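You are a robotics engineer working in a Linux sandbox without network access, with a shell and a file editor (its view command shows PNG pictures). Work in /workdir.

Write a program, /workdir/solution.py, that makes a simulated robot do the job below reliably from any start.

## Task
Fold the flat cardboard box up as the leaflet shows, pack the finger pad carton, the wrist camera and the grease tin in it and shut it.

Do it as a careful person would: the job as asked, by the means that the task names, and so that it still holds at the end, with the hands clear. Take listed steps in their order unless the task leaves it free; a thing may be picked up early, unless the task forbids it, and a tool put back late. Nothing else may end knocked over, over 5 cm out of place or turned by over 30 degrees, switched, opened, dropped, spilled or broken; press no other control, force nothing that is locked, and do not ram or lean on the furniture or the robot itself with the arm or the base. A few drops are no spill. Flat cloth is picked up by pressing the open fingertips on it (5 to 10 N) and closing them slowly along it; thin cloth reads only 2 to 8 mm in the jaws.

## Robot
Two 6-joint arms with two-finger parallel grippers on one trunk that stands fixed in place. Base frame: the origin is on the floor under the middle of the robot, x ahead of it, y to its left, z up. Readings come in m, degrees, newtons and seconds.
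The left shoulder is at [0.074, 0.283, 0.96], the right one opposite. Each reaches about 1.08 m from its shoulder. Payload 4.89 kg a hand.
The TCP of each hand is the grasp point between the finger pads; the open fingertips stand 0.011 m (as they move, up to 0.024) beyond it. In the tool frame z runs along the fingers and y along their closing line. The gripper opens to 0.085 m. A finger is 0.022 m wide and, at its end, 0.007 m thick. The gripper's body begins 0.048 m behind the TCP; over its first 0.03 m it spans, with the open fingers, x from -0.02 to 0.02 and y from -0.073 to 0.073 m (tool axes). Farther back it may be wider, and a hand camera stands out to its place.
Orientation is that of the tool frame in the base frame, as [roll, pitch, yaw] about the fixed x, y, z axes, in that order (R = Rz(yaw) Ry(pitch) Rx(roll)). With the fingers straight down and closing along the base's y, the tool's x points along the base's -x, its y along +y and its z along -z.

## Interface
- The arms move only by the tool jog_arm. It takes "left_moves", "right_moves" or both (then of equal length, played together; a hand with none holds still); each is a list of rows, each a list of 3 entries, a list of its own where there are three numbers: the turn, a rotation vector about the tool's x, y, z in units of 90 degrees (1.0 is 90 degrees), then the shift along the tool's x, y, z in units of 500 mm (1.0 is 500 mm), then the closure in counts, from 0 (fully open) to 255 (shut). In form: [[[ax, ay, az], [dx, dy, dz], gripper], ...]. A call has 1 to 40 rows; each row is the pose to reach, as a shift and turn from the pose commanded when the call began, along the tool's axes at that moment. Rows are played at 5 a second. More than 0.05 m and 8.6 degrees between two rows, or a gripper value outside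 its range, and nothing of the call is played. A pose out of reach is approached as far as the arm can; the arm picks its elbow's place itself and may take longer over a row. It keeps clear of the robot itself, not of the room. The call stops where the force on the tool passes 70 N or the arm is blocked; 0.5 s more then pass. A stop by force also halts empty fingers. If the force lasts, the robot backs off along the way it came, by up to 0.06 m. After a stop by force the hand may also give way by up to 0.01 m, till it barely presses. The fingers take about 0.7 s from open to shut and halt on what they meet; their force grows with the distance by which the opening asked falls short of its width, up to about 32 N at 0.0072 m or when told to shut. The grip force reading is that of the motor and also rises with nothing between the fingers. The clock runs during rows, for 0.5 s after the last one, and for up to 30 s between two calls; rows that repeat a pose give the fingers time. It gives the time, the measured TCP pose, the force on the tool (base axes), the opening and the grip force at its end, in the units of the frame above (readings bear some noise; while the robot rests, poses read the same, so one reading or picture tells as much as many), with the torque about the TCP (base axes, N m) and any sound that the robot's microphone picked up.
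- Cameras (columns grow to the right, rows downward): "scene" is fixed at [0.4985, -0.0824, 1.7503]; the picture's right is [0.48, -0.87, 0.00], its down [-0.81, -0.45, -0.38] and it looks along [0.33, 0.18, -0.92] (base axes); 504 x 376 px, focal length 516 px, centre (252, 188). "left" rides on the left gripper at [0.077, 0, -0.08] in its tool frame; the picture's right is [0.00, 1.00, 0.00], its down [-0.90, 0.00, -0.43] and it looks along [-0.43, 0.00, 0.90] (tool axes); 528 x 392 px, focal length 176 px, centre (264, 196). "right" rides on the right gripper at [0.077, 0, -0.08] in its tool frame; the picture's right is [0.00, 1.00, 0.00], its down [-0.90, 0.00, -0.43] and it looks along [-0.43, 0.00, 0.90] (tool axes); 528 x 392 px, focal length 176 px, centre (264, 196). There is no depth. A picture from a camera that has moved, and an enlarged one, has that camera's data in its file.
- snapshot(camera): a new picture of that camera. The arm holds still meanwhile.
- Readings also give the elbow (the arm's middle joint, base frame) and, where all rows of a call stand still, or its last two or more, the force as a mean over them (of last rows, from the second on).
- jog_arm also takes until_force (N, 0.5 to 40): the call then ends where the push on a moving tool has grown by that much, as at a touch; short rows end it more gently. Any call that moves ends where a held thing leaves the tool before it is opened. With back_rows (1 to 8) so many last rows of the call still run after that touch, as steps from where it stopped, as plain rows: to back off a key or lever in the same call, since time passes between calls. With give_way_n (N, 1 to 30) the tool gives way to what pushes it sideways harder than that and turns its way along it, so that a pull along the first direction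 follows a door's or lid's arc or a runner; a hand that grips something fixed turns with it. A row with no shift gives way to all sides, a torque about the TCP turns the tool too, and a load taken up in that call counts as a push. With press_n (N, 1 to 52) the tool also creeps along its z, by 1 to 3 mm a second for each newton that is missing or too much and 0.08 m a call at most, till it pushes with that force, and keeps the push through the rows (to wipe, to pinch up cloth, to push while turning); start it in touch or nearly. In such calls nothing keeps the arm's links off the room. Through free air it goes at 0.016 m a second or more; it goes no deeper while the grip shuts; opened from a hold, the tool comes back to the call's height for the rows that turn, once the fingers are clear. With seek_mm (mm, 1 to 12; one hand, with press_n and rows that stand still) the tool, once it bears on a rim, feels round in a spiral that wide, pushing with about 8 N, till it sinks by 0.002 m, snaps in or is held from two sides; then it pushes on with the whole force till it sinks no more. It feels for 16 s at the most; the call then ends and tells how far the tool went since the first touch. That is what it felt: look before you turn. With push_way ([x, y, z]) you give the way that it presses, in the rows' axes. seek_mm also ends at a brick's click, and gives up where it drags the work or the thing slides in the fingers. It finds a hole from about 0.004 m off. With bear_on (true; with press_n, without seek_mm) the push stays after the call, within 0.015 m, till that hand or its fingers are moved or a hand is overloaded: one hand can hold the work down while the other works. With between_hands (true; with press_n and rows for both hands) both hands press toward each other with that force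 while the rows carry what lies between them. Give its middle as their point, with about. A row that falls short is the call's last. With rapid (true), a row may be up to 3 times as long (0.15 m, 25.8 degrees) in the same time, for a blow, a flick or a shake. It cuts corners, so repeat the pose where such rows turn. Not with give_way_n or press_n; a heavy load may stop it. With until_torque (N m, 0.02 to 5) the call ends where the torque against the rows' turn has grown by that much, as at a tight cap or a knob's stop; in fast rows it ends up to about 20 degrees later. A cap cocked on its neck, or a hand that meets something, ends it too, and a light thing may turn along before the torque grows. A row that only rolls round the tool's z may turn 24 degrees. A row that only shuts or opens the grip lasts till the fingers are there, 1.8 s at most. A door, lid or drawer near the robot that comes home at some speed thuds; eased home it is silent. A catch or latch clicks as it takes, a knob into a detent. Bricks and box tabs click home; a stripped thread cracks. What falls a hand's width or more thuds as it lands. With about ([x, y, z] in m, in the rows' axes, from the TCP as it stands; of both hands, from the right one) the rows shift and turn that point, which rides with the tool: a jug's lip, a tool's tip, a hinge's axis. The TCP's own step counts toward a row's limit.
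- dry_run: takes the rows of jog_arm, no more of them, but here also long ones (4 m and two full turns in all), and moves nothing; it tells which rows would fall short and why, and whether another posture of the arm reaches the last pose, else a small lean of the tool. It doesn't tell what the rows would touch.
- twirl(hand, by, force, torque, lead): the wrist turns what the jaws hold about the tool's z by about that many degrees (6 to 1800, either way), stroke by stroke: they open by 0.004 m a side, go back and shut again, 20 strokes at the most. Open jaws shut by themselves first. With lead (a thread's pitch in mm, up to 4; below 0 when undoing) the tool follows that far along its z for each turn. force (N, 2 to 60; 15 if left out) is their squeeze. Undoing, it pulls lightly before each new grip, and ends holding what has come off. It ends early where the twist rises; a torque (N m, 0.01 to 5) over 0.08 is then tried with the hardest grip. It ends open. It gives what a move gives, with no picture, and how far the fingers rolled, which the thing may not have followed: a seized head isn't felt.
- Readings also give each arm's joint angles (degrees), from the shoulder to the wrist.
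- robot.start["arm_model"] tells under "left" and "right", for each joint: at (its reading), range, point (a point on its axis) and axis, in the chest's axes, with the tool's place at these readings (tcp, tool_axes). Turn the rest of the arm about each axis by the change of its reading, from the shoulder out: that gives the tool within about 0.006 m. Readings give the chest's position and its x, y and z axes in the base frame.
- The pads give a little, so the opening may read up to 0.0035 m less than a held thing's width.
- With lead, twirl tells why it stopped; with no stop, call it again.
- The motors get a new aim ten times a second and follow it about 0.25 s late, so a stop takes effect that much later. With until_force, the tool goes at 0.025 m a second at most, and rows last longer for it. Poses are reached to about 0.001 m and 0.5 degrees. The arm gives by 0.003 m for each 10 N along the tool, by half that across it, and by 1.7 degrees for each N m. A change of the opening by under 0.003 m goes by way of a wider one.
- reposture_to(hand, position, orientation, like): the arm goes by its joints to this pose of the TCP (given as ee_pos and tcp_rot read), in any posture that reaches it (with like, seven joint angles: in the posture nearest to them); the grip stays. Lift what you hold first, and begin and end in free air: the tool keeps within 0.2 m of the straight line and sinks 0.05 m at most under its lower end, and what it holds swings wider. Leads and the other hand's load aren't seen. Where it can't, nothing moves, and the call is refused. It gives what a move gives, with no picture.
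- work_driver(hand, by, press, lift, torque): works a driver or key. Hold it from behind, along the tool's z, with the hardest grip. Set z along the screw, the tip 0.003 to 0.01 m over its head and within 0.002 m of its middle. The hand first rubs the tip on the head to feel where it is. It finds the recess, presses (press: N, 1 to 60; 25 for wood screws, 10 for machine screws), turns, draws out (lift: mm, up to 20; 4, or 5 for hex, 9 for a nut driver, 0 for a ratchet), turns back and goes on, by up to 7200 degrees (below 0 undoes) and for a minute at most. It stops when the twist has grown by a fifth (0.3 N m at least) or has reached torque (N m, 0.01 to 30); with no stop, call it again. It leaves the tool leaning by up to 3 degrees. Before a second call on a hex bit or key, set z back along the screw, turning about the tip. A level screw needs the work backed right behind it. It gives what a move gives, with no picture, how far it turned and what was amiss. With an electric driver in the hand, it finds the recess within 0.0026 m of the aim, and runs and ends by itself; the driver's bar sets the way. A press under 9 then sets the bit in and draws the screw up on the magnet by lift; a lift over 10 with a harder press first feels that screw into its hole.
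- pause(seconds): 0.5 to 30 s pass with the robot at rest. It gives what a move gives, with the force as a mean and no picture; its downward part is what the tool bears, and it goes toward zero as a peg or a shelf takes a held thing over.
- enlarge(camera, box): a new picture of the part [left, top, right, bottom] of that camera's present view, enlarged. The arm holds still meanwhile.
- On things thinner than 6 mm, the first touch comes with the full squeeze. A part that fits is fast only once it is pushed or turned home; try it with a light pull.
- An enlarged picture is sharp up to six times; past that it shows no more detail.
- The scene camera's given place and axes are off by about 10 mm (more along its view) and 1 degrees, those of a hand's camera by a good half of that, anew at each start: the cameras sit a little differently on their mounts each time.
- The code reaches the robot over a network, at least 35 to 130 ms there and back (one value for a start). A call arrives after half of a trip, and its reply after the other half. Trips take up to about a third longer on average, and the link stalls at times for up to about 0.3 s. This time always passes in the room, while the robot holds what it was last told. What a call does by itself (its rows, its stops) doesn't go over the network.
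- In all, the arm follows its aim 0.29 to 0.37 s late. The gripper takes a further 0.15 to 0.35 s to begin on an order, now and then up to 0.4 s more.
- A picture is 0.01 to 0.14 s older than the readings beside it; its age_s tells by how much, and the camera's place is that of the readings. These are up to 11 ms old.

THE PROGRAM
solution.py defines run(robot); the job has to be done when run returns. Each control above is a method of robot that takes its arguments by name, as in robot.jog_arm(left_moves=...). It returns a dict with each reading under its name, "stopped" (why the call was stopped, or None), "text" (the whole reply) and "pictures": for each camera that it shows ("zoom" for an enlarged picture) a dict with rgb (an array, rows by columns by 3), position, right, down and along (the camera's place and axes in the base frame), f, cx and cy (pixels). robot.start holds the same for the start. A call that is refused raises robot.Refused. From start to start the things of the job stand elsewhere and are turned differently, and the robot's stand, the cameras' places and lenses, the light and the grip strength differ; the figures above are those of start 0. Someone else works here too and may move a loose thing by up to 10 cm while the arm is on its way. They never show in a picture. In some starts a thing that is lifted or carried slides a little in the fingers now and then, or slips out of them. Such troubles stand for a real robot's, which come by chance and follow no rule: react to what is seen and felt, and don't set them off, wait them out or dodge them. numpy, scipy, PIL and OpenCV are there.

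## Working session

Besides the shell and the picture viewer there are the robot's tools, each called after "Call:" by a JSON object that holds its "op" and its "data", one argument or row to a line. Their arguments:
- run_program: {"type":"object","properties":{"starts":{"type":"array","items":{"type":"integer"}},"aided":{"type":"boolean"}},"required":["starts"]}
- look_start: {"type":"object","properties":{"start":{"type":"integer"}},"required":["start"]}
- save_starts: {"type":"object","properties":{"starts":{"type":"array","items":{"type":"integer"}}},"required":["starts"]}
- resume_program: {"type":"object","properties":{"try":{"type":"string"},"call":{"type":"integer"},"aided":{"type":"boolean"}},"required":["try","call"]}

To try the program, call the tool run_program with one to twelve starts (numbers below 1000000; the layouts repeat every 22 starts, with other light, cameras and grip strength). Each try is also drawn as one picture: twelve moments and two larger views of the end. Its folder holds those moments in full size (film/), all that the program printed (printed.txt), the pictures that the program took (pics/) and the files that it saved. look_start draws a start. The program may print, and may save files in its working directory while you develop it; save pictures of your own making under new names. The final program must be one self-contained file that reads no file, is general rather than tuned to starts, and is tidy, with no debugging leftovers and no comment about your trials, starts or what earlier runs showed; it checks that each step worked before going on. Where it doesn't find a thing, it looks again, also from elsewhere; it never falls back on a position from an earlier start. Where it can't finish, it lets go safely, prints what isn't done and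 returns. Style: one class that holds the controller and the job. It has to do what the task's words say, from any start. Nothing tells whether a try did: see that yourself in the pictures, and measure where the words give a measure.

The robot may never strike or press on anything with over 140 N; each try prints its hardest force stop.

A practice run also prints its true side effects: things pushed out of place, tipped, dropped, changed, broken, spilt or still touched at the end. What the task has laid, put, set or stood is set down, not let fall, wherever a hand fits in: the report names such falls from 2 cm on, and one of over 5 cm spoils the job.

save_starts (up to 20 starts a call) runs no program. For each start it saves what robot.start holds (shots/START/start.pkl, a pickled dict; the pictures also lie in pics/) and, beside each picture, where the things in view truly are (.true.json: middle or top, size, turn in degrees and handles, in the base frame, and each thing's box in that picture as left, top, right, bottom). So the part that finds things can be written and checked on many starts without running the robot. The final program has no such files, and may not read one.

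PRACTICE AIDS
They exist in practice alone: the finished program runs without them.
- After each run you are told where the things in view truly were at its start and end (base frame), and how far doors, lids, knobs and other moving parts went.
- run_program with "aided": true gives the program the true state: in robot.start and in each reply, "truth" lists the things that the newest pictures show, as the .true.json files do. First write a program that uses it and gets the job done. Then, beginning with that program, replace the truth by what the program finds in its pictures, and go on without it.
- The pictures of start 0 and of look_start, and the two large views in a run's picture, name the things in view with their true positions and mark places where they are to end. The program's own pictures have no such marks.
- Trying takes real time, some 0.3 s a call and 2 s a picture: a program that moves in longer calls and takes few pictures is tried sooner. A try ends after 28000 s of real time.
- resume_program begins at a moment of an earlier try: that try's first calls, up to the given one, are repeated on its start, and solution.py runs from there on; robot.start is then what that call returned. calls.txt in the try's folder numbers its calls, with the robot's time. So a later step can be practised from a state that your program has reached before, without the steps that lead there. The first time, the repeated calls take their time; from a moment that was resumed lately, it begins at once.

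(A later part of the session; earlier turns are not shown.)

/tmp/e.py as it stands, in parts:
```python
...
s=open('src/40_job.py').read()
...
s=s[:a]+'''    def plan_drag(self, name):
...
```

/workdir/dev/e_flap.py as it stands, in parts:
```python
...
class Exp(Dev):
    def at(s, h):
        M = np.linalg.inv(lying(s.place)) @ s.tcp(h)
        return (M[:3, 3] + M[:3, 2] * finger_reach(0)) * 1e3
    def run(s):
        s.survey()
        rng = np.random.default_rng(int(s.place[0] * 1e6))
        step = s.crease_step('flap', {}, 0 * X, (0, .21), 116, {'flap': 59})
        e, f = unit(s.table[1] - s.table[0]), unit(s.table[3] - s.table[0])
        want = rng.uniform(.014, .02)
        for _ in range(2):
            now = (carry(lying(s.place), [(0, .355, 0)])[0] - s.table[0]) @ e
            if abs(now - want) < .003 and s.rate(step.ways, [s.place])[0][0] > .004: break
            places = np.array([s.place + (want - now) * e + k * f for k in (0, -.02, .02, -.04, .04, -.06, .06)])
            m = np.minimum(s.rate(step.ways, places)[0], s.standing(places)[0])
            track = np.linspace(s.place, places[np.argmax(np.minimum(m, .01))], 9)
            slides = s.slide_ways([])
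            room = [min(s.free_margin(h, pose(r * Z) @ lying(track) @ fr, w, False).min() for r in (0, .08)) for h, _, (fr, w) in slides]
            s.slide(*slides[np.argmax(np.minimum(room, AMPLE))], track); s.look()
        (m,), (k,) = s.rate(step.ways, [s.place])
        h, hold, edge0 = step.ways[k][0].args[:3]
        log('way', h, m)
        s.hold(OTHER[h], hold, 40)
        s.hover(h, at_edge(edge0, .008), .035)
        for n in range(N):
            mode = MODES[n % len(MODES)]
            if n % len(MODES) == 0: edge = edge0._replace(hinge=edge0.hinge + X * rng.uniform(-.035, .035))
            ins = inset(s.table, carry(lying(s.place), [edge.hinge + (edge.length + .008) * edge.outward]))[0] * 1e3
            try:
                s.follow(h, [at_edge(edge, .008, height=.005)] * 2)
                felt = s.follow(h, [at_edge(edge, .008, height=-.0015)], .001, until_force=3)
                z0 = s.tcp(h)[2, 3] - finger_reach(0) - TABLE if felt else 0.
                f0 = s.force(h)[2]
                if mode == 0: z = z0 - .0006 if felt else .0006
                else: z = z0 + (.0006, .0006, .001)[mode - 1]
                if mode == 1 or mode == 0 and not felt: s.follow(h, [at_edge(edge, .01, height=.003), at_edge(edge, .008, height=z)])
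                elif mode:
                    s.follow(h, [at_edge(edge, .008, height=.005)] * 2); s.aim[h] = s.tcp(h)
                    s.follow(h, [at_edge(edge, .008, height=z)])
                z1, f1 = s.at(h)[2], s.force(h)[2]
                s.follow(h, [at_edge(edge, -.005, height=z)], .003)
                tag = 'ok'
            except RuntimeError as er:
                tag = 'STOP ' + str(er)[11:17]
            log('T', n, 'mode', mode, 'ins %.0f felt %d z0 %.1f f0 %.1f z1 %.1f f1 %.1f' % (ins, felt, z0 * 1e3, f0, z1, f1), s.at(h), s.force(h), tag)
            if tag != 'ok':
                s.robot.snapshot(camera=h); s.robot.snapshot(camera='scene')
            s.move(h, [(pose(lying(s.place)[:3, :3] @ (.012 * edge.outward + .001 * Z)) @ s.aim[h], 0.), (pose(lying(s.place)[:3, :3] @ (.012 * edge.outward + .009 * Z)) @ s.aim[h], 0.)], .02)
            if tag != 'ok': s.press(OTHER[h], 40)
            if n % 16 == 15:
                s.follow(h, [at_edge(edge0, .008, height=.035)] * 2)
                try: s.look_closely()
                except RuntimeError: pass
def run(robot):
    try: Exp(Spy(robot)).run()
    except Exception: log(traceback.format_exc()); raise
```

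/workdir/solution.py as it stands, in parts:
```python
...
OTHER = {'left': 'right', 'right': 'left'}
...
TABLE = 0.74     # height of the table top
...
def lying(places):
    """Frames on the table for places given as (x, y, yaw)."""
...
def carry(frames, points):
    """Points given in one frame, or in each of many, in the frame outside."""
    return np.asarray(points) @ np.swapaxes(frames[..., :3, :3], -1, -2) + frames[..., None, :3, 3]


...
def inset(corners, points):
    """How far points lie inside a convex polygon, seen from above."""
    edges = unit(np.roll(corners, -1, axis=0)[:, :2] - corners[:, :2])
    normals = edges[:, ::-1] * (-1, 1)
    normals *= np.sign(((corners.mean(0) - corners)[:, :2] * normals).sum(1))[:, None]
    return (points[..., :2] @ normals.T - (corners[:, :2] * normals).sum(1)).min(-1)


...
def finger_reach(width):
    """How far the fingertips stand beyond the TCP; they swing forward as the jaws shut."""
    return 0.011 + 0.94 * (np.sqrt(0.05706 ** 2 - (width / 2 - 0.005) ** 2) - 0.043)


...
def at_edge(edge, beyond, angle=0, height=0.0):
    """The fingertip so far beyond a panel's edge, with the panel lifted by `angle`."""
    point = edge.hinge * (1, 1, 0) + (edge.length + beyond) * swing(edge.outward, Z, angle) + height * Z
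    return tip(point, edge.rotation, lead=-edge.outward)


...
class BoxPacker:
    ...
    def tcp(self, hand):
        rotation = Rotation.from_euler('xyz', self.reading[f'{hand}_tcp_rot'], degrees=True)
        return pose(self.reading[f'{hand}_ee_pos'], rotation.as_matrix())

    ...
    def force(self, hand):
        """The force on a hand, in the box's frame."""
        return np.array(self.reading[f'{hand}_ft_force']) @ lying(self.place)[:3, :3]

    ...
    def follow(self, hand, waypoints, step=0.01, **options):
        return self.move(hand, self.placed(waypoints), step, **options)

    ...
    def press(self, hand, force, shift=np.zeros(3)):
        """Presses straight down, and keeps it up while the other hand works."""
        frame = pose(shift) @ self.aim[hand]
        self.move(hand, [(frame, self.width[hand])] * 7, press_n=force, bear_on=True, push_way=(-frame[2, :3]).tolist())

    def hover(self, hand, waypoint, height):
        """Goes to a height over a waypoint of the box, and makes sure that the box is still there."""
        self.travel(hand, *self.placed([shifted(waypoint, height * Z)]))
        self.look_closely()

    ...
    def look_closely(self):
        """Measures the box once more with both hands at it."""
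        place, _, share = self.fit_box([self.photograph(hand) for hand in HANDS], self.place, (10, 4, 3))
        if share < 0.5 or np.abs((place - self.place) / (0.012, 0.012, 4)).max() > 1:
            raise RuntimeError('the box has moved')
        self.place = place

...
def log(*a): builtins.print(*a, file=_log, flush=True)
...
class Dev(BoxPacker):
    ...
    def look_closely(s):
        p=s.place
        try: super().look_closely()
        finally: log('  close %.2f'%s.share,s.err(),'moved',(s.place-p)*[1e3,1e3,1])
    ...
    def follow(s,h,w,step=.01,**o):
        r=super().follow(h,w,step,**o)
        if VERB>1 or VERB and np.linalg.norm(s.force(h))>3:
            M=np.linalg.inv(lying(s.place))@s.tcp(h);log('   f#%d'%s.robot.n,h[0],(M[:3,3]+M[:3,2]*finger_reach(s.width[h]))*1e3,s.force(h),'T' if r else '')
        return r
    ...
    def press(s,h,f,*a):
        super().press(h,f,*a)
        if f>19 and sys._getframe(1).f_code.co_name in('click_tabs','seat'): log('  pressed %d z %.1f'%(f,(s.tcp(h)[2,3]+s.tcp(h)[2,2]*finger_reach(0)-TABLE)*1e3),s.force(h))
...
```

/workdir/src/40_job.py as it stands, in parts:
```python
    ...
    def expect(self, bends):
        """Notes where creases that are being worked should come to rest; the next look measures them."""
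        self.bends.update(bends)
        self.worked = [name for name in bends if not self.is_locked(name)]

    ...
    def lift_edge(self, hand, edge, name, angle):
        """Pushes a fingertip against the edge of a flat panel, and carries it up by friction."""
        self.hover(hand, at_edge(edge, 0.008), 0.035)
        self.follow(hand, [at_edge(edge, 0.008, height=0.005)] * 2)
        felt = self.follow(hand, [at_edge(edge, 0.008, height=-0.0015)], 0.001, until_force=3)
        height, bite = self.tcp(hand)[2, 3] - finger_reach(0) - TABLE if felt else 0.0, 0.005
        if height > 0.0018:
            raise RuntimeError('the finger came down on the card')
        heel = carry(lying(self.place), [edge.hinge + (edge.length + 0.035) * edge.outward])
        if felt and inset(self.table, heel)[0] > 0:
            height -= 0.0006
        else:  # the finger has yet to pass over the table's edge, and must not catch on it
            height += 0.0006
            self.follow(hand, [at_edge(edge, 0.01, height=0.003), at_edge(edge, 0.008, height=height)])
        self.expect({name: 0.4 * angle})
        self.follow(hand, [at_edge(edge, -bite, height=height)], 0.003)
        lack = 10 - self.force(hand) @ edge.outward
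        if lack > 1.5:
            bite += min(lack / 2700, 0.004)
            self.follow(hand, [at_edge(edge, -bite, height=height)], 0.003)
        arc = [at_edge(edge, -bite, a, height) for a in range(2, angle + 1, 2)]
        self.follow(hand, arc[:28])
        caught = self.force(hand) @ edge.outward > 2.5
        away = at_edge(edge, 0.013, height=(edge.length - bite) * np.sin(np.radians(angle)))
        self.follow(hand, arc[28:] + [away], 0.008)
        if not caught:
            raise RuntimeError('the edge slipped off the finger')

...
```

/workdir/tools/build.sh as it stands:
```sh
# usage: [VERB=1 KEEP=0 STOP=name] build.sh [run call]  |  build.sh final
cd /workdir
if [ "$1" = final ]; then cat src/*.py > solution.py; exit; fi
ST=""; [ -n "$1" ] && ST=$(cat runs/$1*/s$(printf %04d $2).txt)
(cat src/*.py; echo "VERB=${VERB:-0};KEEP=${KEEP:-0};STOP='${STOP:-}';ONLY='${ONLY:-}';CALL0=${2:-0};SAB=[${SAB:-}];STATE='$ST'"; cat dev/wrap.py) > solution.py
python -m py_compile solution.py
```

```bash
cd /workdir; grep -c slipped runs/0[345]*/printed.txt | grep -v ':0' ; grep -h slipped runs/0[345]*/printed.txt | sort | uniq -c
python - <<'EOF'
t=open('dev/e_flap.py').read()
a=t.index("        for n in range(N):");b=t.index("def run(robot):")
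new='''        for n in range(N):
            mode = MODES[n % len(MODES)]
            if n % len(MODES) == 0: edge = edge0._replace(hinge=edge0.hinge + X * rng.uniform(-.03, .03))
            ins = inset(s.table, carry(lying(s.place), [edge.hinge + (edge.length + .008) * edge.outward]))[0] * 1e3
            p1 = f1 = f2 = None
            try:
                s.follow(h, [at_edge(edge, .008, height=.005)] * 2)
                felt = s.follow(h, [at_edge(edge, .008, height=-.0015)], .001, until_force=3)
                z0 = s.tcp(h)[2, 3] - finger_reach(0) - TABLE if felt else 0.
                bite = .005
                if mode == 2:
                    z = z0 + .0008
                    s.follow(h, [at_edge(edge, .008, height=.005)] * 2)
                    s.follow(h, [at_edge(edge, .008, height=z)])
                    s.follow(h, [at_edge(edge, -bite, height=z)], .003)
                else:
                    z = z0
                    s.follow(h, [at_edge(edge, .008, height=z0 + .003)])
                    s.follow(h, [at_edge(edge, .001, height=z0 + .0015), at_edge(edge, -bite, height=z)], .003)
                lack = 10 - s.force(h) @ edge.outward
                if lack > 1.5:
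                    bite += min(lack / 2700, .004)
                    s.follow(h, [at_edge(edge, -bite, height=z)], .003)
                p1, f1 = s.at(h), s.force(h)
                s.follow(h, [at_edge(edge, -bite, a, z) for a in range(2, 57, 2)])
                f2 = s.force(h)
                tag = 'ok' if f2 @ edge.outward > 2.5 else 'SLIP'
            except RuntimeError as er:
                tag = 'STOP ' + str(er)[11:17]
            log('T', n, 'mode', mode, 'ins %.0f felt %d z0 %.1f' % (ins, felt, z0 * 1e3), p1, f1, f2, tag)
            s.follow(h, [at_edge(edge, .013, height=.033), at_edge(edge, .013, height=.05), at_edge(edge, -.022, height=.04)], .012)
            if 'STOP' in tag: s.press(OTHER[h], 40)
            s.follow(h, [at_edge(edge, -.02, height=.002)] * 2, .008)
            s.follow(h, [at_edge(edge, -.02, height=.02), at_edge(edge0, .008, height=.035)], .015)
            if n % 8 == 1:
                try: s.look_closely()
                except RuntimeError: pass
                log('flap now', s.robot.T.get('lid flap', {}).get('now'))
'''
t=t[:a]+new+t[b:]
t=t.replace("want = rng.uniform(.014, .02)","want = rng.uniform(-.005, .03)")
open('dev/e_flap2.py','w').write(t)
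EOF
sh tools/build.sh && (echo "N=32;MODES=[2,4]"; cat dev/e_flap2.py) >> solution.py && python -m py_compile solution.py
```

```text
runs/032_start13/printed.txt:1
runs/033_start18/printed.txt:6
runs/039_start50/printed.txt:1
runs/045_start303/printed.txt:1
      1 folding the far wing: the edge slipped off the finger
      1 folding the flap: the edge slipped off the finger
      6 folding the near wing: the edge slipped off the finger
      1 rolling the front wall: the edge slipped off the finger
```

Call:
{"op": "run_program", "data": {
  "starts": [118,368,223,302,303,18],
  "aided": true
}}

```text
start 118: the program ran to its end; ended at 760 s after 356 calls; force stops 0; side effects: spares mailer lid is still touched; picture: runs/053_start118/film.png
truly, at the start (base frame, m): flat cardboard box middle [0.647, 0.025, 0.741], turned 54.0 degrees; finger pad carton middle [0.86, -0.116, 0.75], turned 45.0 degrees; flat cardboard box inside top [0.646, 0.026, 0.743], turned 54.0 degrees; wrist camera middle [0.802, -0.284, 0.749], turned -52.0 degrees; grease tin middle [1.026, -0.143, 0.749], turned 88.0 degrees; flat cardboard box back wall middle [0.555, 0.09, 0.741], turned to -0.0 degrees (shut 90.0, open 0.0); flat cardboard box lid middle [0.467, 0.153, 0.741], turned to 0.0 degrees (shut 90.0, open 0.0); flat cardboard box right back ear middle [0.624, 0.186, 0.741], turned to 0.0 degrees (shut 90.0, open 0.0); flat cardboard box right lid wing middle [0.527, 0.243, 0.741], turned to 0.0 degrees (shut 90.0, open 0.0); flat cardboard box left back ear middle [0.487, -0.006, 0.741], turned to 0.0 degrees (shut 90.0, open 0.0); flat cardboard box left lid wing middle [0.402, 0.068, 0.741], turned to 0.0 degrees (shut 90.0, open 0.0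); flat cardboard box right side middle [0.716, 0.121, 0.741], turned to 0.0 degrees (shut 90.0, open 0.0); flat cardboard box lid flap middle [0.383, 0.213, 0.741], turned to 0.0 degrees (shut 90.0, open 0.0); flat cardboard box left side middle [0.578, -0.072, 0.741], turned to 0.0 degrees (shut 90.0, open 0.0); box leaflet middle [0.808, 0.312, 0.873], turned -36.0 degrees; flat cardboard box front wall middle [0.739, -0.041, 0.741], turned to -0.0 degrees (shut 90.0, open 0.0)
truly, at the end (base frame, m): flat cardboard box middle [0.645, 0.031, 0.742], turned 54.0 degrees; finger pad carton middle [0.86, -0.116, 0.75], turned 45.0 degrees; flat cardboard box inside top [0.644, 0.032, 0.743], turned 54.0 degrees; wrist camera middle [0.802, -0.284, 0.749], turned -52.0 degrees; grease tin middle [1.026, -0.143, 0.749], turned 88.0 degrees; flat cardboard box lid middle [0.465, 0.159, 0.741], turned to 0.1 degrees (shut 90.0, open 0.0); flat cardboard box lid flap middle [0.382, 0.219, 0.746], turned to 12.5 degrees (shut 90.0, open 0.0); flat cardboard box back wall middle [0.553, 0.096, 0.741], turned to -0.1 degrees (shut 90.0, open 0.0); flat cardboard box right lid wing middle [0.525, 0.249, 0.742], turned to 0.6 degrees (shut 90.0, open 0.0); flat cardboard box left lid wing middle [0.4, 0.074, 0.742], turned to 0.6 degrees (shut 90.0, open 0.0); flat cardboard box right back ear middle [0.622, 0.192, 0.742], turned to -0.0 degrees (shut 90.0, open 0.0); flat cardboard box left back ear middle [0.485, 0.0, 0.742], turned to -0.0 degrees (shut 90.0, open 0.0); flat cardboard box right side middle [0.714, 0.127, 0.741], turned to 0.0 degrees (shut 90.0, open 0.0); flat cardboard box left side middle [0.577, -0.066, 0.742], turned to -0.0 degrees (shut 90.0,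 open 0.0); flat cardboard box front wall middle [0.738, -0.035, 0.742], turned to 0.0 degrees (shut 90.0, open 0.0); flat cardboard box right front ear middle [0.806, 0.061, 0.741], turned to 0.0 degrees (shut 90.0, open 0.0)
truly, parts that move: flat cardboard box back wall turns from 90 (shut) to 0 (open) degrees: -0 at the start, -0.1 to -0 on the way, -0.1 at the end; flat cardboard box lid turns from 90 (shut) to 0 (open) degrees: 0 at the start, 0 to 0.1 on the way, 0.1 at the end; flat cardboard box right back ear turns from 90 (shut) to 0 (open) degrees: 0 at the start, 0 to 0.1 on the way, -0 at the end; flat cardboard box right lid wing turns from 90 (shut) to 0 (open) degrees: 0 at the start, 0 to 0.6 on the way, 0.6 at the end; flat cardboard box left back ear turns from 90 (shut) to 0 (open) degrees: 0 at the start, 0 to 0.1 on the way, -0 at the end; flat cardboard box left lid wing turns from 90 (shut) to 0 (open) degrees: 0 at the start, 0 to 0.6 on the way, 0.6 at the end; flat cardboard box right side turns from 90 (shut) to 0 (open) degrees: 0 at the start, 0 to 0.1 on the way, 0 at the end; flat cardboard box lid flap turns from 90 (shut) to 0 (open) degrees: 0 at the start, 0 to 63.1 on the way, 12.5 at the end

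start 368: the program ran to its end; ended at 776 s after 360 calls; force stops 0; side effects: spares mailer lid is still touched; picture: runs/053_start368/film.png
truly, at the start (base frame, m): flat cardboard box middle [0.697, 0.033, 0.741], turned 58.0 degrees; finger pad carton middle [0.902, -0.166, 0.75], turned -19.0 degrees; flat cardboard box inside top [0.695, 0.034, 0.743], turned 58.0 degrees; wrist camera middle [0.821, -0.265, 0.749], turned -61.0 degrees; grease tin middle [0.695, -0.214, 0.749], turned -88.0 degrees; flat cardboard box right back ear middle [0.664, 0.193, 0.741], turned to 0.0 degrees (shut 90.0, open 0.0); flat cardboard box right lid wing middle [0.563, 0.244, 0.741], turned to 0.0 degrees (shut 90.0, open 0.0); flat cardboard box back wall middle [0.601, 0.093, 0.741], turned to -0.0 degrees (shut 90.0, open 0.0); flat cardboard box right side middle [0.759, 0.134, 0.741], turned to 0.0 degrees (shut 90.0, open 0.0); flat cardboard box lid middle [0.509, 0.15, 0.741], turned to 0.0 degrees (shut 90.0, open 0.0); flat cardboard box lid flap middle [0.421, 0.205, 0.741], turned to 0.0 degrees (shut 90.0, open 0.0); flat cardboard box left lid wing middle [0.449, 0.061, 0.741], turned to 0.0 degrees (shut 90.0, open 0.0); flat cardboard box left back ear middle [0.539, -0.007, 0.741], turned to 0.0 degrees (shut 90.0, open 0.0); flat cardboard box right front ear middle [0.855, 0.074, 0.741], turned to -0.0 degrees (shut 90.0, open 0.0); box leaflet middle [0.984, 0.141, 0.873], turned -62.0 degrees; flat cardboard box left side middle [0.634, -0.067, 0.741], turned to 0.0 degrees (shut 90.0, open 0.0)
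truly, at the end (base frame, m): flat cardboard box middle [0.683, 0.053, 0.742], turned 59.0 degrees; finger pad carton middle [0.902, -0.166, 0.75], turned -19.0 degrees; flat cardboard box inside top [0.682, 0.054, 0.743], turned 59.0 degrees; wrist camera middle [0.821, -0.265, 0.749], turned -61.0 degrees; grease tin middle [0.695, -0.214, 0.749], turned -88.0 degrees; flat cardboard box lid middle [0.495, 0.168, 0.741], turned to 0.1 degrees (shut 90.0, open 0.0); flat cardboard box lid flap middle [0.407, 0.222, 0.746], turned to 13.3 degrees (shut 90.0, open 0.0); flat cardboard box back wall middle [0.587, 0.112, 0.741], turned to -0.1 degrees (shut 90.0, open 0.0); flat cardboard box right lid wing middle [0.548, 0.262, 0.742], turned to 0.6 degrees (shut 90.0, open 0.0); flat cardboard box left lid wing middle [0.436, 0.078, 0.742], turned to 0.6 degrees (shut 90.0, open 0.0); flat cardboard box right back ear middle [0.649, 0.212, 0.742], turned to -0.0 degrees (shut 90.0, open 0.0); flat cardboard box left back ear middle [0.526, 0.011, 0.742], turned to -0.0 degrees (shut 90.0, open 0.0); flat cardboard box right side middle [0.745, 0.154, 0.742], turned to 0.0 degrees (shut 90.0, open 0.0); flat cardboard box left side middle [0.622, -0.048, 0.742], turned to -0.0 degrees (shut 90.0, open 0.0); flat cardboard box front wall middle [0.78, -0.006, 0.742], turned to 0.0 degrees (shut 90.0, open 0.0); flat cardboard box right front ear middle [0.841, 0.095, 0.741], turned to 0.0 degrees (shut 90.0, open 0.0)
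truly, parts that move: flat cardboard box right back ear turns from 90 (shut) to 0 (open) degrees: 0 at the start, 0 to 0.1 on the way, -0 at the end; flat cardboard box right lid wing turns from 90 (shut) to 0 (open) degrees: 0 at the start, 0 to 0.6 on the way, 0.6 at the end; flat cardboard box back wall turns from 90 (shut) to 0 (open) degrees: -0 at the start, -0.1 to -0 on the way, -0.1 at the end; flat cardboard box right side turns from 90 (shut) to 0 (open) degrees: 0 at the start, 0 to 0 on the way, 0 at the end; flat cardboard box lid turns from 90 (shut) to 0 (open) degrees: 0 at the start, 0 to 0.1 on the way, 0.1 at the end; flat cardboard box lid flap turns from 90 (shut) to 0 (open) degrees: 0 at the start, 0 to 62.5 on the way, 13.3 at the end; flat cardboard box left lid wing turns from 90 (shut) to 0 (open) degrees: 0 at the start, 0 to 0.6 on the way, 0.6 at the end; flat cardboard box left back ear turns from 90 (shut) to 0 (open) degrees: 0 at the start, 0 to 0.1 on the way, -0 at the end

start 223: the program ran to its end; ended at 772 s after 355 calls; force stops 0; side effects: spares mailer lid is still touched; picture: runs/053_start223/film.png
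truly, at the start (base frame, m): flat cardboard box middle [0.772, 0.081, 0.741], turned 64.0 degrees; finger pad carton middle [0.981, -0.083, 0.75], turned 68.0 degrees; flat cardboard box inside top [0.771, 0.082, 0.743], turned 64.0 degrees; wrist camera middle [0.902, -0.266, 0.749], turned 57.0 degrees; grease tin middle [1.084, -0.146, 0.749], turned 161.0 degrees; flat cardboard box lid middle [0.574, 0.18, 0.741], turned to 0.0 degrees (shut 90.0, open 0.0); flat cardboard box left lid wing middle [0.523, 0.085, 0.741], turned to 0.0 degrees (shut 90.0, open 0.0); flat cardboard box lid flap middle [0.481, 0.225, 0.741], turned to 0.0 degrees (shut 90.0, open 0.0); flat cardboard box back wall middle [0.671, 0.132, 0.741], turned to -0.0 degrees (shut 90.0, open 0.0); flat cardboard box left back ear middle [0.619, 0.025, 0.741], turned to 0.0 degrees (shut 90.0, open 0.0); flat cardboard box right lid wing middle [0.619, 0.277, 0.741], turned to 0.0 degrees (shut 90.0, open 0.0); flat cardboard box right back ear middle [0.724, 0.237, 0.741], turned to 0.0 degrees (shut 90.0, open 0.0); flat cardboard box left side middle [0.72, -0.025, 0.741], turned to 0.0 degrees (shut 90.0, open 0.0); flat cardboard box right side middle [0.825, 0.187, 0.741], turned to 0.0 degrees (shut 90.0, open 0.0)
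truly, at the end (base frame, m): flat cardboard box middle [0.741, 0.126, 0.742], turned 65.0 degrees; finger pad carton middle [0.981, -0.083, 0.75], turned 68.0 degrees; flat cardboard box inside top [0.739, 0.127, 0.743], turned 65.0 degrees; wrist camera middle [0.902, -0.266, 0.749], turned 57.0 degrees; grease tin middle [1.084, -0.146, 0.749], turned 161.0 degrees; flat cardboard box lid middle [0.54, 0.22, 0.741], turned to 0.1 degrees (shut 90.0, open 0.0); flat cardboard box lid flap middle [0.447, 0.264, 0.747], turned to 13.4 degrees (shut 90.0, open 0.0); flat cardboard box back wall middle [0.638, 0.174, 0.741], turned to -0.1 degrees (shut 90.0, open 0.0); flat cardboard box right lid wing middle [0.583, 0.319, 0.742], turned to 0.6 degrees (shut 90.0, open 0.0); flat cardboard box left lid wing middle [0.492, 0.124, 0.742], turned to 0.6 degrees (shut 90.0, open 0.0); flat cardboard box right back ear middle [0.689, 0.281, 0.742], turned to -0.0 degrees (shut 90.0, open 0.0); flat cardboard box left back ear middle [0.589, 0.067, 0.742], turned to -0.0 degrees (shut 90.0, open 0.0); flat cardboard box right side middle [0.791, 0.233, 0.742], turned to 0.0 degrees (shut 90.0, open 0.0); flat cardboard box left side middle [0.691, 0.019, 0.742], turned to 0.1 degrees (shut 90.0, open 0.0); flat cardboard box front wall middle [0.843, 0.078, 0.742], turned to 0.0 degrees (shut 90.0, open 0.0); flat cardboard box right front ear middle [0.893, 0.185, 0.742], turned to -0.0 degrees (shut 90.0, open 0.0)
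truly, parts that move: flat cardboard box lid turns from 90 (shut) to 0 (open) degrees: 0 at the start, 0 to 0.1 on the way, 0.1 at the end; flat cardboard box left lid wing turns from 90 (shut) to 0 (open) degrees: 0 at the start, 0 to 0.6 on the way, 0.6 at the end; flat cardboard box lid flap turns from 90 (shut) to 0 (open) degrees: 0 at the start, 0 to 62 on the way, 13.4 at the end; flat cardboard box back wall turns from 90 (shut) to 0 (open) degrees: -0 at the start, -0.1 to -0 on the way, -0.1 at the end; flat cardboard box left back ear turns from 90 (shut) to 0 (open) degrees: 0 at the start, 0 to 0.1 on the way, -0 at the end; flat cardboard box right lid wing turns from 90 (shut) to 0 (open) degrees: 0 at the start, 0 to 0.6 on the way, 0.6 at the end; flat cardboard box right back ear turns from 90 (shut) to 0 (open) degrees: 0 at the start, 0 to 0.1 on the way, -0 at the end; flat cardboard box left side turns from 90 (shut) to 0 (open) degrees: 0 at the start, 0 to 0.2 on the way, 0.1 at the end

start 302: the program ran to its end; ended at 780 s after 355 calls; force stops 0; side effects: spares mailer lid is still touched; picture: runs/053_start302/film.png
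truly, at the start (base frame, m): flat cardboard box middle [0.697, 0.033, 0.741], turned 58.0 degrees; finger pad carton middle [0.902, -0.166, 0.75], turned -19.0 degrees; flat cardboard box inside top [0.695, 0.034, 0.743], turned 58.0 degrees; wrist camera middle [0.821, -0.265, 0.749], turned -61.0 degrees; grease tin middle [0.695, -0.214, 0.749], turned -88.0 degrees; flat cardboard box right back ear middle [0.664, 0.193, 0.741], turned to 0.0 degrees (shut 90.0, open 0.0); flat cardboard box right lid wing middle [0.563, 0.244, 0.741], turned to 0.0 degrees (shut 90.0, open 0.0); flat cardboard box back wall middle [0.601, 0.093, 0.741], turned to -0.0 degrees (shut 90.0, open 0.0); flat cardboard box lid middle [0.509, 0.15, 0.741], turned to 0.0 degrees (shut 90.0, open 0.0); flat cardboard box right side middle [0.759, 0.134, 0.741], turned to 0.0 degrees (shut 90.0, open 0.0); flat cardboard box lid flap middle [0.421, 0.205, 0.741], turned to 0.0 degrees (shut 90.0, open 0.0); flat cardboard box left lid wing middle [0.449, 0.061, 0.741], turned to 0.0 degrees (shut 90.0, open 0.0); flat cardboard box left back ear middle [0.539, -0.007, 0.741], turned to 0.0 degrees (shut 90.0, open 0.0); flat cardboard box left front ear middle [0.73, -0.126, 0.741], turned to -0.0 degrees (shut 90.0, open 0.0); flat cardboard box right front ear middle [0.855, 0.074, 0.741], turned to -0.0 degrees (shut 90.0, open 0.0); flat cardboard box left side middle [0.634, -0.067, 0.741], turned to 0.0 degrees (shut 90.0, open 0.0)
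truly, at the end (base frame, m): flat cardboard box middle [0.686, 0.053, 0.742], turned 59.0 degrees; finger pad carton middle [0.902, -0.166, 0.75], turned -19.0 degrees; wrist camera middle [0.821, -0.265, 0.749], turned -61.0 degrees; grease tin middle [0.695, -0.214, 0.749], turned -88.0 degrees; flat cardboard box lid middle [0.497, 0.168, 0.741], turned to 0.1 degrees (shut 90.0, open 0.0); flat cardboard box lid flap middle [0.409, 0.222, 0.746], turned to 12.7 degrees (shut 90.0, open 0.0); flat cardboard box back wall middle [0.589, 0.112, 0.741], turned to -0.1 degrees (shut 90.0, open 0.0); flat cardboard box right lid wing middle [0.55, 0.262, 0.742], turned to 0.6 degrees (shut 90.0, open 0.0); flat cardboard box left lid wing middle [0.438, 0.078, 0.742], turned to 0.6 degrees (shut 90.0, open 0.0); flat cardboard box right back ear middle [0.651, 0.212, 0.742], turned to -0.0 degrees (shut 90.0, open 0.0); flat cardboard box left back ear middle [0.528, 0.011, 0.742], turned to -0.0 degrees (shut 90.0, open 0.0); flat cardboard box right side middle [0.748, 0.153, 0.742], turned to 0.0 degrees (shut 90.0, open 0.0); flat cardboard box left side middle [0.624, -0.048, 0.742], turned to -0.0 degrees (shut 90.0, open 0.0); flat cardboard box front wall middle [0.782, -0.006, 0.742], turned to 0.0 degrees (shut 90.0, open 0.0); flat cardboard box right front ear middle [0.843, 0.095, 0.742], turned to 0.0 degrees (shut 90.0, open 0.0); flat cardboard box wall top middle [0.808, -0.022, 0.742], turned to -0.0 degrees (shut 90.0, open 0.0)
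truly, parts that move: flat cardboard box right back ear turns from 90 (shut) to 0 (open) degrees: 0 at the start, 0 to 0.1 on the way, -0 at the end; flat cardboard box right lid wing turns from 90 (shut) to 0 (open) degrees: 0 at the start, 0 to 0.6 on the way, 0.6 at the end; flat cardboard box back wall turns from 90 (shut) to 0 (open) degrees: -0 at the start, -0.1 to -0 on the way, -0.1 at the end; flat cardboard box lid turns from 90 (shut) to 0 (open) degrees: 0 at the start, 0 to 0.1 on the way, 0.1 at the end; flat cardboard box right side turns from 90 (shut) to 0 (open) degrees: 0 at the start, 0 to 0.1 on the way, 0 at the end; flat cardboard box lid flap turns from 90 (shut) to 0 (open) degrees: 0 at the start, 0 to 64.5 on the way, 12.7 at the end; flat cardboard box left lid wing turns from 90 (shut) to 0 (open) degrees: 0 at the start, 0 to 0.6 on the way, 0.6 at the end; flat cardboard box left back ear turns from 90 (shut) to 0 (open) degrees: 0 at the start, 0 to 0.1 on the way, -0 at the end

start 303: the program ran to its end; ended at 733 s after 321 calls; force stops 0; side effects: spares mailer lid is still touched; picture: runs/053_start303/film.png
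truly, at the start (base frame, m): flat cardboard box middle [0.655, 0.044, 0.741], turned 50.0 degrees; finger pad carton middle [0.868, -0.116, 0.75], turned -63.0 degrees; flat cardboard box inside top [0.654, 0.045, 0.743], turned 50.0 degrees; wrist camera middle [0.845, -0.232, 0.749], turned -42.0 degrees; grease tin middle [0.924, 0.017, 0.749], turned 163.0 degrees; flat cardboard box right back ear middle [0.645, 0.207, 0.741], turned to 0.0 degrees (shut 90.0, open 0.0); flat cardboard box right lid wing middle [0.552, 0.271, 0.741], turned to 0.0 degrees (shut 90.0, open 0.0); flat cardboard box right side middle [0.731, 0.135, 0.741], turned to 0.0 degrees (shut 90.0, open 0.0); flat cardboard box back wall middle [0.568, 0.117, 0.741], turned to -0.0 degrees (shut 90.0, open 0.0); flat cardboard box lid middle [0.485, 0.187, 0.741], turned to 0.0 degrees (shut 90.0, open 0.0); flat cardboard box lid flap middle [0.406, 0.253, 0.741], turned to 0.0 degrees (shut 90.0, open 0.0); flat cardboard box left front ear middle [0.665, -0.118, 0.741], turned to -0.0 degrees (shut 90.0, open 0.0); box leaflet middle [0.965, 0.3, 0.873], turned -55.0 degrees; flat cardboard box right front ear middle [0.817, 0.062, 0.741], turned to -0.0 degrees (shut 90.0, open 0.0); flat cardboard box left lid wing middle [0.414, 0.106, 0.741], turned to 0.0 degrees (shut 90.0, open 0.0); flat cardboard box left back ear middle [0.493, 0.026, 0.741], turned to 0.0 degrees (shut 90.0, open 0.0)
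truly, at the end (base frame, m): flat cardboard box middle [0.657, 0.044, 0.742], turned 50.0 degrees; finger pad carton middle [0.868, -0.116, 0.75], turned -63.0 degrees; flat cardboard box inside top [0.656, 0.045, 0.743], turned 50.0 degrees; wrist camera middle [0.845, -0.232, 0.749], turned -42.0 degrees; grease tin middle [0.924, 0.017, 0.749], turned 163.0 degrees; flat cardboard box lid middle [0.488, 0.186, 0.741], turned to 0.1 degrees (shut 90.0, open 0.0); flat cardboard box lid flap middle [0.409, 0.253, 0.747], turned to 13.7 degrees (shut 90.0, open 0.0); flat cardboard box back wall middle [0.57, 0.117, 0.741], turned to -0.1 degrees (shut 90.0, open 0.0); flat cardboard box left lid wing middle [0.416, 0.106, 0.742], turned to 0.6 degrees (shut 90.0, open 0.0); flat cardboard box right lid wing middle [0.554, 0.271, 0.742], turned to 0.6 degrees (shut 90.0, open 0.0); flat cardboard box left back ear middle [0.495, 0.026, 0.742], turned to -0.0 degrees (shut 90.0, open 0.0); flat cardboard box right back ear middle [0.647, 0.207, 0.742], turned to -0.0 degrees (shut 90.0, open 0.0); flat cardboard box left side middle [0.581, -0.046, 0.742], turned to -0.0 degrees (shut 90.0, open 0.0); flat cardboard box right side middle [0.733, 0.135, 0.742], turned to -0.0 degrees (shut 90.0, open 0.0); flat cardboard box front wall middle [0.744, -0.029, 0.741], turned to 0.0 degrees (shut 90.0, open 0.0); flat cardboard box left front ear middle [0.667, -0.119, 0.741], turned to 0.0 degrees (shut 90.0, open 0.0)
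truly, parts that move: flat cardboard box right back ear turns from 90 (shut) to 0 (open) degrees: 0 at the start, 0 to 0 on the way, -0 at the end; flat cardboard box right lid wing turns from 90 (shut) to 0 (open) degrees: 0 at the start, 0 to 0.6 on the way, 0.6 at the end; flat cardboard box right side turns from 90 (shut) to 0 (open) degrees: 0 at the start, 0 to 0 on the way, -0 at the end; flat cardboard box back wall turns from 90 (shut) to 0 (open) degrees: -0 at the start, -0.1 to -0 on the way, -0.1 at the end; flat cardboard box lid turns from 90 (shut) to 0 (open) degrees: 0 at the start, 0 to 0.1 on the way, 0.1 at the end; flat cardboard box lid flap turns from 90 (shut) to 0 (open) degrees: 0 at the start, 0 to 63.9 on the way, 13.7 at the end; flat cardboard box left front ear turns from 90 (shut) to 0 (open) degrees: -0 at the start, -0 to -0 on the way, 0 at the end; flat cardboard box right front ear turns from 90 (shut) to 0 (open) degrees: -0 at the start, -0 to -0 on the way, -0 at the end

start 18: the program ran to its end; ended at 777 s after 359 calls; force stops 0; side effects: spares mailer lid is still touched; picture: runs/053_start18/film.png
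truly, at the start (base frame, m): flat cardboard box middle [0.701, 0.275, 0.741], turned 58.0 degrees; finger pad carton middle [0.89, 0.095, 0.75], turned 38.0 degrees; flat cardboard box inside top [0.7, 0.276, 0.743], turned 58.0 degrees; wrist camera middle [0.873, -0.067, 0.749], turned 162.0 degrees; grease tin middle [1.049, 0.109, 0.749], turned -9.0 degrees; flat cardboard box right side middle [0.764, 0.375, 0.741], turned to 0.0 degrees (shut 90.0, open 0.0); flat cardboard box right back ear middle [0.669, 0.435, 0.741], turned to 0.0 degrees (shut 90.0, open 0.0); flat cardboard box back wall middle [0.605, 0.336, 0.741], turned to -0.0 degrees (shut 90.0, open 0.0); flat cardboard box right front ear middle [0.859, 0.315, 0.741], turned to -0.0 degrees (shut 90.0, open 0.0); flat cardboard box right lid wing middle [0.569, 0.486, 0.741], turned to 0.0 degrees (shut 90.0, open 0.0); flat cardboard box front wall middle [0.797, 0.215, 0.741], turned to -0.0 degrees (shut 90.0, open 0.0); flat cardboard box lid middle [0.514, 0.394, 0.741], turned to 0.0 degrees (shut 90.0, open 0.0); flat cardboard box wall top middle [0.822, 0.199, 0.741], turned to -0.0 degrees (shut 90.0, open 0.0); flat cardboard box left side middle [0.638, 0.176, 0.741], turned to 0.0 degrees (shut 90.0, open 0.0); flat cardboard box left back ear middle [0.543, 0.236, 0.741], turned to 0.0 degrees (shut 90.0, open 0.0); box leaflet middle [1.006, 0.46, 0.873], turned -51.0 degrees
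truly, at the end (base frame, m): flat cardboard box middle [0.693, 0.288, 0.742], turned 58.0 degrees; finger pad carton middle [0.89, 0.095, 0.75], turned 38.0 degrees; flat cardboard box inside top [0.692, 0.289, 0.743], turned 58.0 degrees; wrist camera middle [0.873, -0.067, 0.749], turned 162.0 degrees; grease tin middle [1.049, 0.109, 0.749], turned -9.0 degrees; flat cardboard box lid middle [0.507, 0.407, 0.741], turned to 0.1 degrees (shut 90.0, open 0.0); flat cardboard box lid flap middle [0.42, 0.462, 0.747], turned to 13.3 degrees (shut 90.0, open 0.0); flat cardboard box back wall middle [0.598, 0.349, 0.741], turned to -0.1 degrees (shut 90.0, open 0.0); flat cardboard box left lid wing middle [0.446, 0.318, 0.742], turned to 0.6 degrees (shut 90.0, open 0.0); flat cardboard box right lid wing middle [0.561, 0.499, 0.742], turned to 0.5 degrees (shut 90.0, open 0.0); flat cardboard box left back ear middle [0.535, 0.249, 0.741], turned to 0.0 degrees (shut 90.0, open 0.0); flat cardboard box right back ear middle [0.662, 0.448, 0.742], turned to -0.0 degrees (shut 90.0, open 0.0); flat cardboard box left side middle [0.63, 0.188, 0.741], turned to 0.0 degrees (shut 90.0, open 0.0); flat cardboard box right side middle [0.757, 0.388, 0.742], turned to -0.0 degrees (shut 90.0, open 0.0); flat cardboard box front wall middle [0.789, 0.227, 0.742], turned to 0.0 degrees (shut 90.0, open 0.0); flat cardboard box left front ear middle [0.725, 0.128, 0.741], turned to 0.0 degrees (shut 90.0, open 0.0)
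truly, parts that move: flat cardboard box right side turns from 90 (shut) to 0 (open) degrees: 0 at the start, 0 to 0.1 on the way, -0 at the end; flat cardboard box right back ear turns from 90 (shut) to 0 (open) degrees: 0 at the start, 0 to 0.1 on the way, -0 at the end; flat cardboard box back wall turns from 90 (shut) to 0 (open) degrees: -0 at the start, -0.1 to -0 on the way, -0.1 at the end; flat cardboard box right front ear turns from 90 (shut) to 0 (open) degrees: -0 at the start, -0 to -0 on the way, 0 at the end; flat cardboard box right lid wing turns from 90 (shut) to 0 (open) degrees: 0 at the start, 0 to 0.5 on the way, 0.5 at the end; flat cardboard box front wall turns from 90 (shut) to 0 (open) degrees: -0 at the start, -0 to 0.3 on the way, 0 at the end; flat cardboard box lid turns from 90 (shut) to 0 (open) degrees: 0 at the start, 0 to 0.1 on the way, 0.1 at the end; flat cardboard box wall top turns from 90 (shut) to 0 (open) degrees: -0 at the start, -0 to -0 on the way, -0 at the end
```

```bash
cd /workdir; grep -h "^T" runs/053_*/log.txt | awk '{print "mode",$4,$NF}' | sort | uniq -c; grep -h "^T 0 " runs/053_*/log.txt; grep -h "^T 1 " runs/053_*/log.txt; grep -A6 "^folding the flap" runs/045_start303/log.txt | head -8; for r in 032_start13 039_start50 033_start18; do grep -B4 -m1 slipped runs/$r/log.txt 2>/dev/null; done
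```

```text
     42 mode 2 SLIP
     54 mode 2 ok
     32 mode 4 SLIP
     64 mode 4 ok
T 0 mode 2 ins 11 felt 1 z0 -0.2 [ -3.4 357.8   0.7] [-1.4 13.7  4.2] [-0.1 11.   9.9] ok
T 0 mode 2 ins 17 felt 1 z0 -0.0 [ 20.8 357.7   1. ] [ 2.3 16.9  3.7] [ 0.8 12.3 13.1] ok
T 0 mode 2 ins 19 felt 1 z0 -0.1 [ 27.8 358.1   0.5] [ 3.4 11.8  1.4] [ 1.6 14.2 14.8] ok
T 0 mode 2 ins 22 felt 1 z0 0.2 [ 13.4 357.5   1.1] [ 1.2 15.5  0.8] [ 2.2 13.  12.7] ok
T 0 mode 2 ins 4 felt 1 z0 -0.3 [ 28.1 358.2   0.4] [ 0.7 15.5  2.7] [ 0.8 13.4 13.5] ok
T 0 mode 2 ins 28 felt 0 z0 0.0 [-17.9 358.2   0.3] [2.1 9.7 3.2] [-0.1 10.8  8.7] ok
T 1 mode 4 ins 11 felt 1 z0 0.3 [ -2.5 356.8   0.1] [ 0.6 10.2  1.1] [ 0.   2.4 -1.4] SLIP
T 1 mode 4 ins 17 felt 1 z0 -0.0 [ 20.  356.6   0.1] [-0.6 11.5  3.1] [0.4 5.1 1.2] ok
T 1 mode 4 ins 19 felt 1 z0 -0.0 [ 28.7 356.7   1.3] [ 1.  10.5  2.5] [-0.   2.6  0.5] ok
T 1 mode 4 ins 22 felt 1 z0 0.2 [ 13.2 356.2   0.8] [3.2 9.  1.1] [ 1.3  3.5 -0.4] ok
T 1 mode 4 ins 4 felt 1 z0 0.2 [ 28.6 356.8   0.2] [ 1.5 11.4  2.8] [-1.2  2.9  0.5] ok
T 1 mode 4 ins 28 felt 1 z0 0.2 [-18.1 356.3   0.5] [ 5.4 10.9  2.2] [1.  3.9 1.8] ok
folding the flap #393 t=883
  way left 18
  close 0.96 [0.3 0.5 0.2] moved [-0.8  1.5  0.1]
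  close 0.68 [-0.2  0.3  0.2] moved [-0.2 -0.5 -0.2]
!! folding the flap: the edge slipped off the finger
  look #420 0.98  [ 0.1 -1.2  0.1] fs=89(90) 
folding the flap #420 t=936
  way left 18
  way right 18
  hold left [-1.1  3.9 36.6]
  close 0.84 [0.2 0.3 0.1] moved [-0.4  0.2  0.1]
   f#269 r [   0.7 -208.6    0.4] [  0.2 -19.2   0.1] 
!! rolling the front wall: the edge slipped off the finger
  close 0.94 [ 1.1  0.4 -0.1] moved [-0.2  1.2 -0.2]
  hold right [-3.6  1.6 40.8]
  close 0.76 [ 0.5 -0.2 -0.1] moved [ 0.3 -0.6 -0. ]
   f#336 l [141.5 237.5   0.5] [8.7 1.  0.8] 
!! folding the far wing: the edge slipped off the finger
  close 0.95  moved [ 0.8  0.1 -0.1]
  hold left [-4.5  1.6 40.2]
  close 0.80  moved [ 0.6 -0.4  0. ]
   f#322 r [-147.7  236.6   -1.1] [-28.7  -5.3   6.9] 
!! folding the near wing: the edge slipped off the finger
```

```bash
cd /workdir && python - <<'EOF'
p='src/40_job.py';t=open(p).read()
a=t.index("        self.hover(hand, at_edge(edge, 0.008), 0.035)")
b=t.index("        self.expect({name: 0.4 * angle})")
t=t[:a]+'''        poised = [at_edge(edge, 0.008, height=0.005)] * 2
        self.hover(hand, at_edge(edge, 0.008), 0.035)
        self.follow(hand, poised)
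        felt = self.follow(hand, [at_edge(edge, 0.008, height=-0.0015)], 0.001, until_force=3)
        ground = self.tcp(hand)[2, 3] - finger_reach(0) - TABLE if felt else 0.0
        if ground > 0.0018:
            raise RuntimeError('the finger came down on the card')
        height, bite = ground + 0.0007, 0.005  # a fingertip that rubs along the table can jam on it
        self.follow(hand, poised)
        self.follow(hand, [at_edge(edge, 0.008, height=height)])
'''+t[b:]
open(p,'w').write(t)
EOF
sh tools/build.sh final && python -m py_compile solution.py && diff dev/solution_047.py solution.py; awk 'length>120' solution.py | wc -l; timeout 400 python tools/fake.py 0 16 2>&1 | cut -c1-300; cp solution.py dev/solution_054.py; md5sum solution.py; cat tools/mc.py
```

```text
1253a1254
>         poised = [at_edge(edge, 0.008, height=0.005)] * 2
1255c1256
<         self.follow(hand, [at_edge(edge, 0.008, height=0.005)] * 2)
---
>         self.follow(hand, poised)
1257,1258c1258,1259
<         height, bite = self.tcp(hand)[2, 3] - finger_reach(0) - TABLE if felt else 0.0, 0.005
<         if height > 0.0018:
---
>         ground = self.tcp(hand)[2, 3] - finger_reach(0) - TABLE if felt else 0.0
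>         if ground > 0.0018:
1260,1265c1261,1263
<         heel = carry(lying(self.place), [edge.hinge + (edge.length + 0.035) * edge.outward])
<         if felt and inset(self.table, heel)[0] > 0:
<             height -= 0.0006
<         else:  # the finger has yet to pass over the table's edge, and must not catch on it
<             height += 0.0006
<             self.follow(hand, [at_edge(edge, 0.01, height=0.003), at_edge(edge, 0.008, height=height)])
---
>         height, bite = ground + 0.0007, 0.005  # a fingertip that rubs along the table can jam on it
>         self.follow(hand, poised)
>         self.follow(hand, [at_edge(edge, 0.008, height=height)])
0
0 fns:r17 [slide ln [-8  0  0]] ffs:l17 fnfe:r18 fffe:l18 fnbe:l18 ffbe:l18 sns:r18 sfs:l18 rfw:r18 pfwh:l18 fnw:r18 ffw:l18 ff:l18 rl:l18 pfpc:f18 (l 23 44 [-40  43]) pwc:w18 DRAG (r 29 [-140.    0.    0.]) pwc:w18 (r 0 30 [48 44]) pgt:g18 (r 0 46 [ 48 -28]) sl:l18 365 12s
16 fns:r17 [slide ln [-6 -2  0]] ffs:l17 fnfe:r18 fffe:l18 fnbe:l18 ffbe:l18 sns:r18 sfs:l18 rfw:r18 pfwh:l18 fnw:r18 ffw:l18 ff:l18 rl:l18 pfpc:f18 (r 0 44 [-40  36]) pwc:w18 (r 0 30 [48 44]) pgt:g18 (r 0 46 [ 48 -28]) sl:l18 354 12s
1c602d2d9c3fd7e1a4828b741efac3cc  solution.py
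"mc.py part: which displaced things can be got at (saved states of runs 039, 040)"
import sys,re;sys.path.insert(0,'/workdir/tools')
from fake import *
from st import state
def states():
    out={}
    for d in sorted(glob.glob('runs/039_*')+glob.glob('runs/040_*')):
        m=re.search(r'^packing.*#(\d+)',open(d+'/log.txt').read(),re.M)
        out[int(d.split('start')[1])%22]='%s/s%04d.txt'%(d,int(m[1]))
    return out
def mk(f):
    r=Still(17);r.Refused=KeyboardInterrupt;b=Fake(r);b.log=[];b.start_n=17;b.n=0;b.worst=np.ones(2)
    b.__dict__.update(state(f));b.tries.clear()
    for h in S.HANDS:
        b.reading=dict(b.reading);g=S.pose(S.ARM_BASE[h]+(0.4,0,0.14),S.tool(-S.X));b.aim[h]=g
        b.reading[h+'_ee_pos']=g[:3,3];b.reading[h+'_tcp_rot']=Rot.from_matrix(g[:3,:3]).as_euler('xyz',degrees=True)
    for n,p in b.things.items():
        if p is not None: b.clutter[np.linalg.norm(S.GRID[...,:2]-p[:2],axis=-1)<S.THINGS[n][0][0]/2+.015]=0
    b.map_room();return b
def reach(p): return min(np.linalg.norm(p[:2]-a[:2]) for a in S.ARM_BASE.values())
def cases(lay,b,N=16):
    g=np.random.default_rng(lay);box=S.carry(S.lying(b.place),S.panel_points(b.bends,.02))
    for n,p in list(b.things.items()):
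        if p is None: continue
        b.map_room(without=n);k=0;out=[]
        for _ in range(300):
            q=p+S.swing(S.X,S.Y,g.uniform(0,360))*g.uniform(.05,.1);o=S.carry(S.lying(q),S.thing_points(n)[::2])
            if S.inset(b.table,o).min()<.01 or b.room_at(o).min()<.006 or np.linalg.norm((o[:,None]-box)[...,:2],axis=-1).min()<.015: continue
            out.append(q)
            if len(out)==N: break
        for q in out: yield n,p,q
def judge(b,n,q):
    old=b.things[n];b.things[n]=q;b.tries['packing the '+n]=1;b.map_room(without=n)
    try:
        if b.grasps(n,S.panel_points(b.bends,.008)): return 'g'
        b.plan_drag(n);return 'd'
    except RuntimeError: return 'X'
    finally: b.things[n]=old
if __name__=='__main__':
    res=[]
    for lay,f in sorted(states().items())[int(sys.argv[1])::2]:
        b=mk(f);t=time.time();line={}
        for n,p,q in list(cases(lay,b)):
            r=judge(b,n,q);res.append((lay,n,q,r));line.setdefault('%s %.3f'%(n[0],reach(p)),[]).append(r if r!='X' else '[%d]'%(reach(q)*1e3))
        print(lay,' | '.join(k+' '+''.join(v) for k,v in line.items()),'%ds'%(time.time()-t),flush=True)
        pickle.dump(res,open('/tmp/mc%s.pkl'%sys.argv[1],'wb'))
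```

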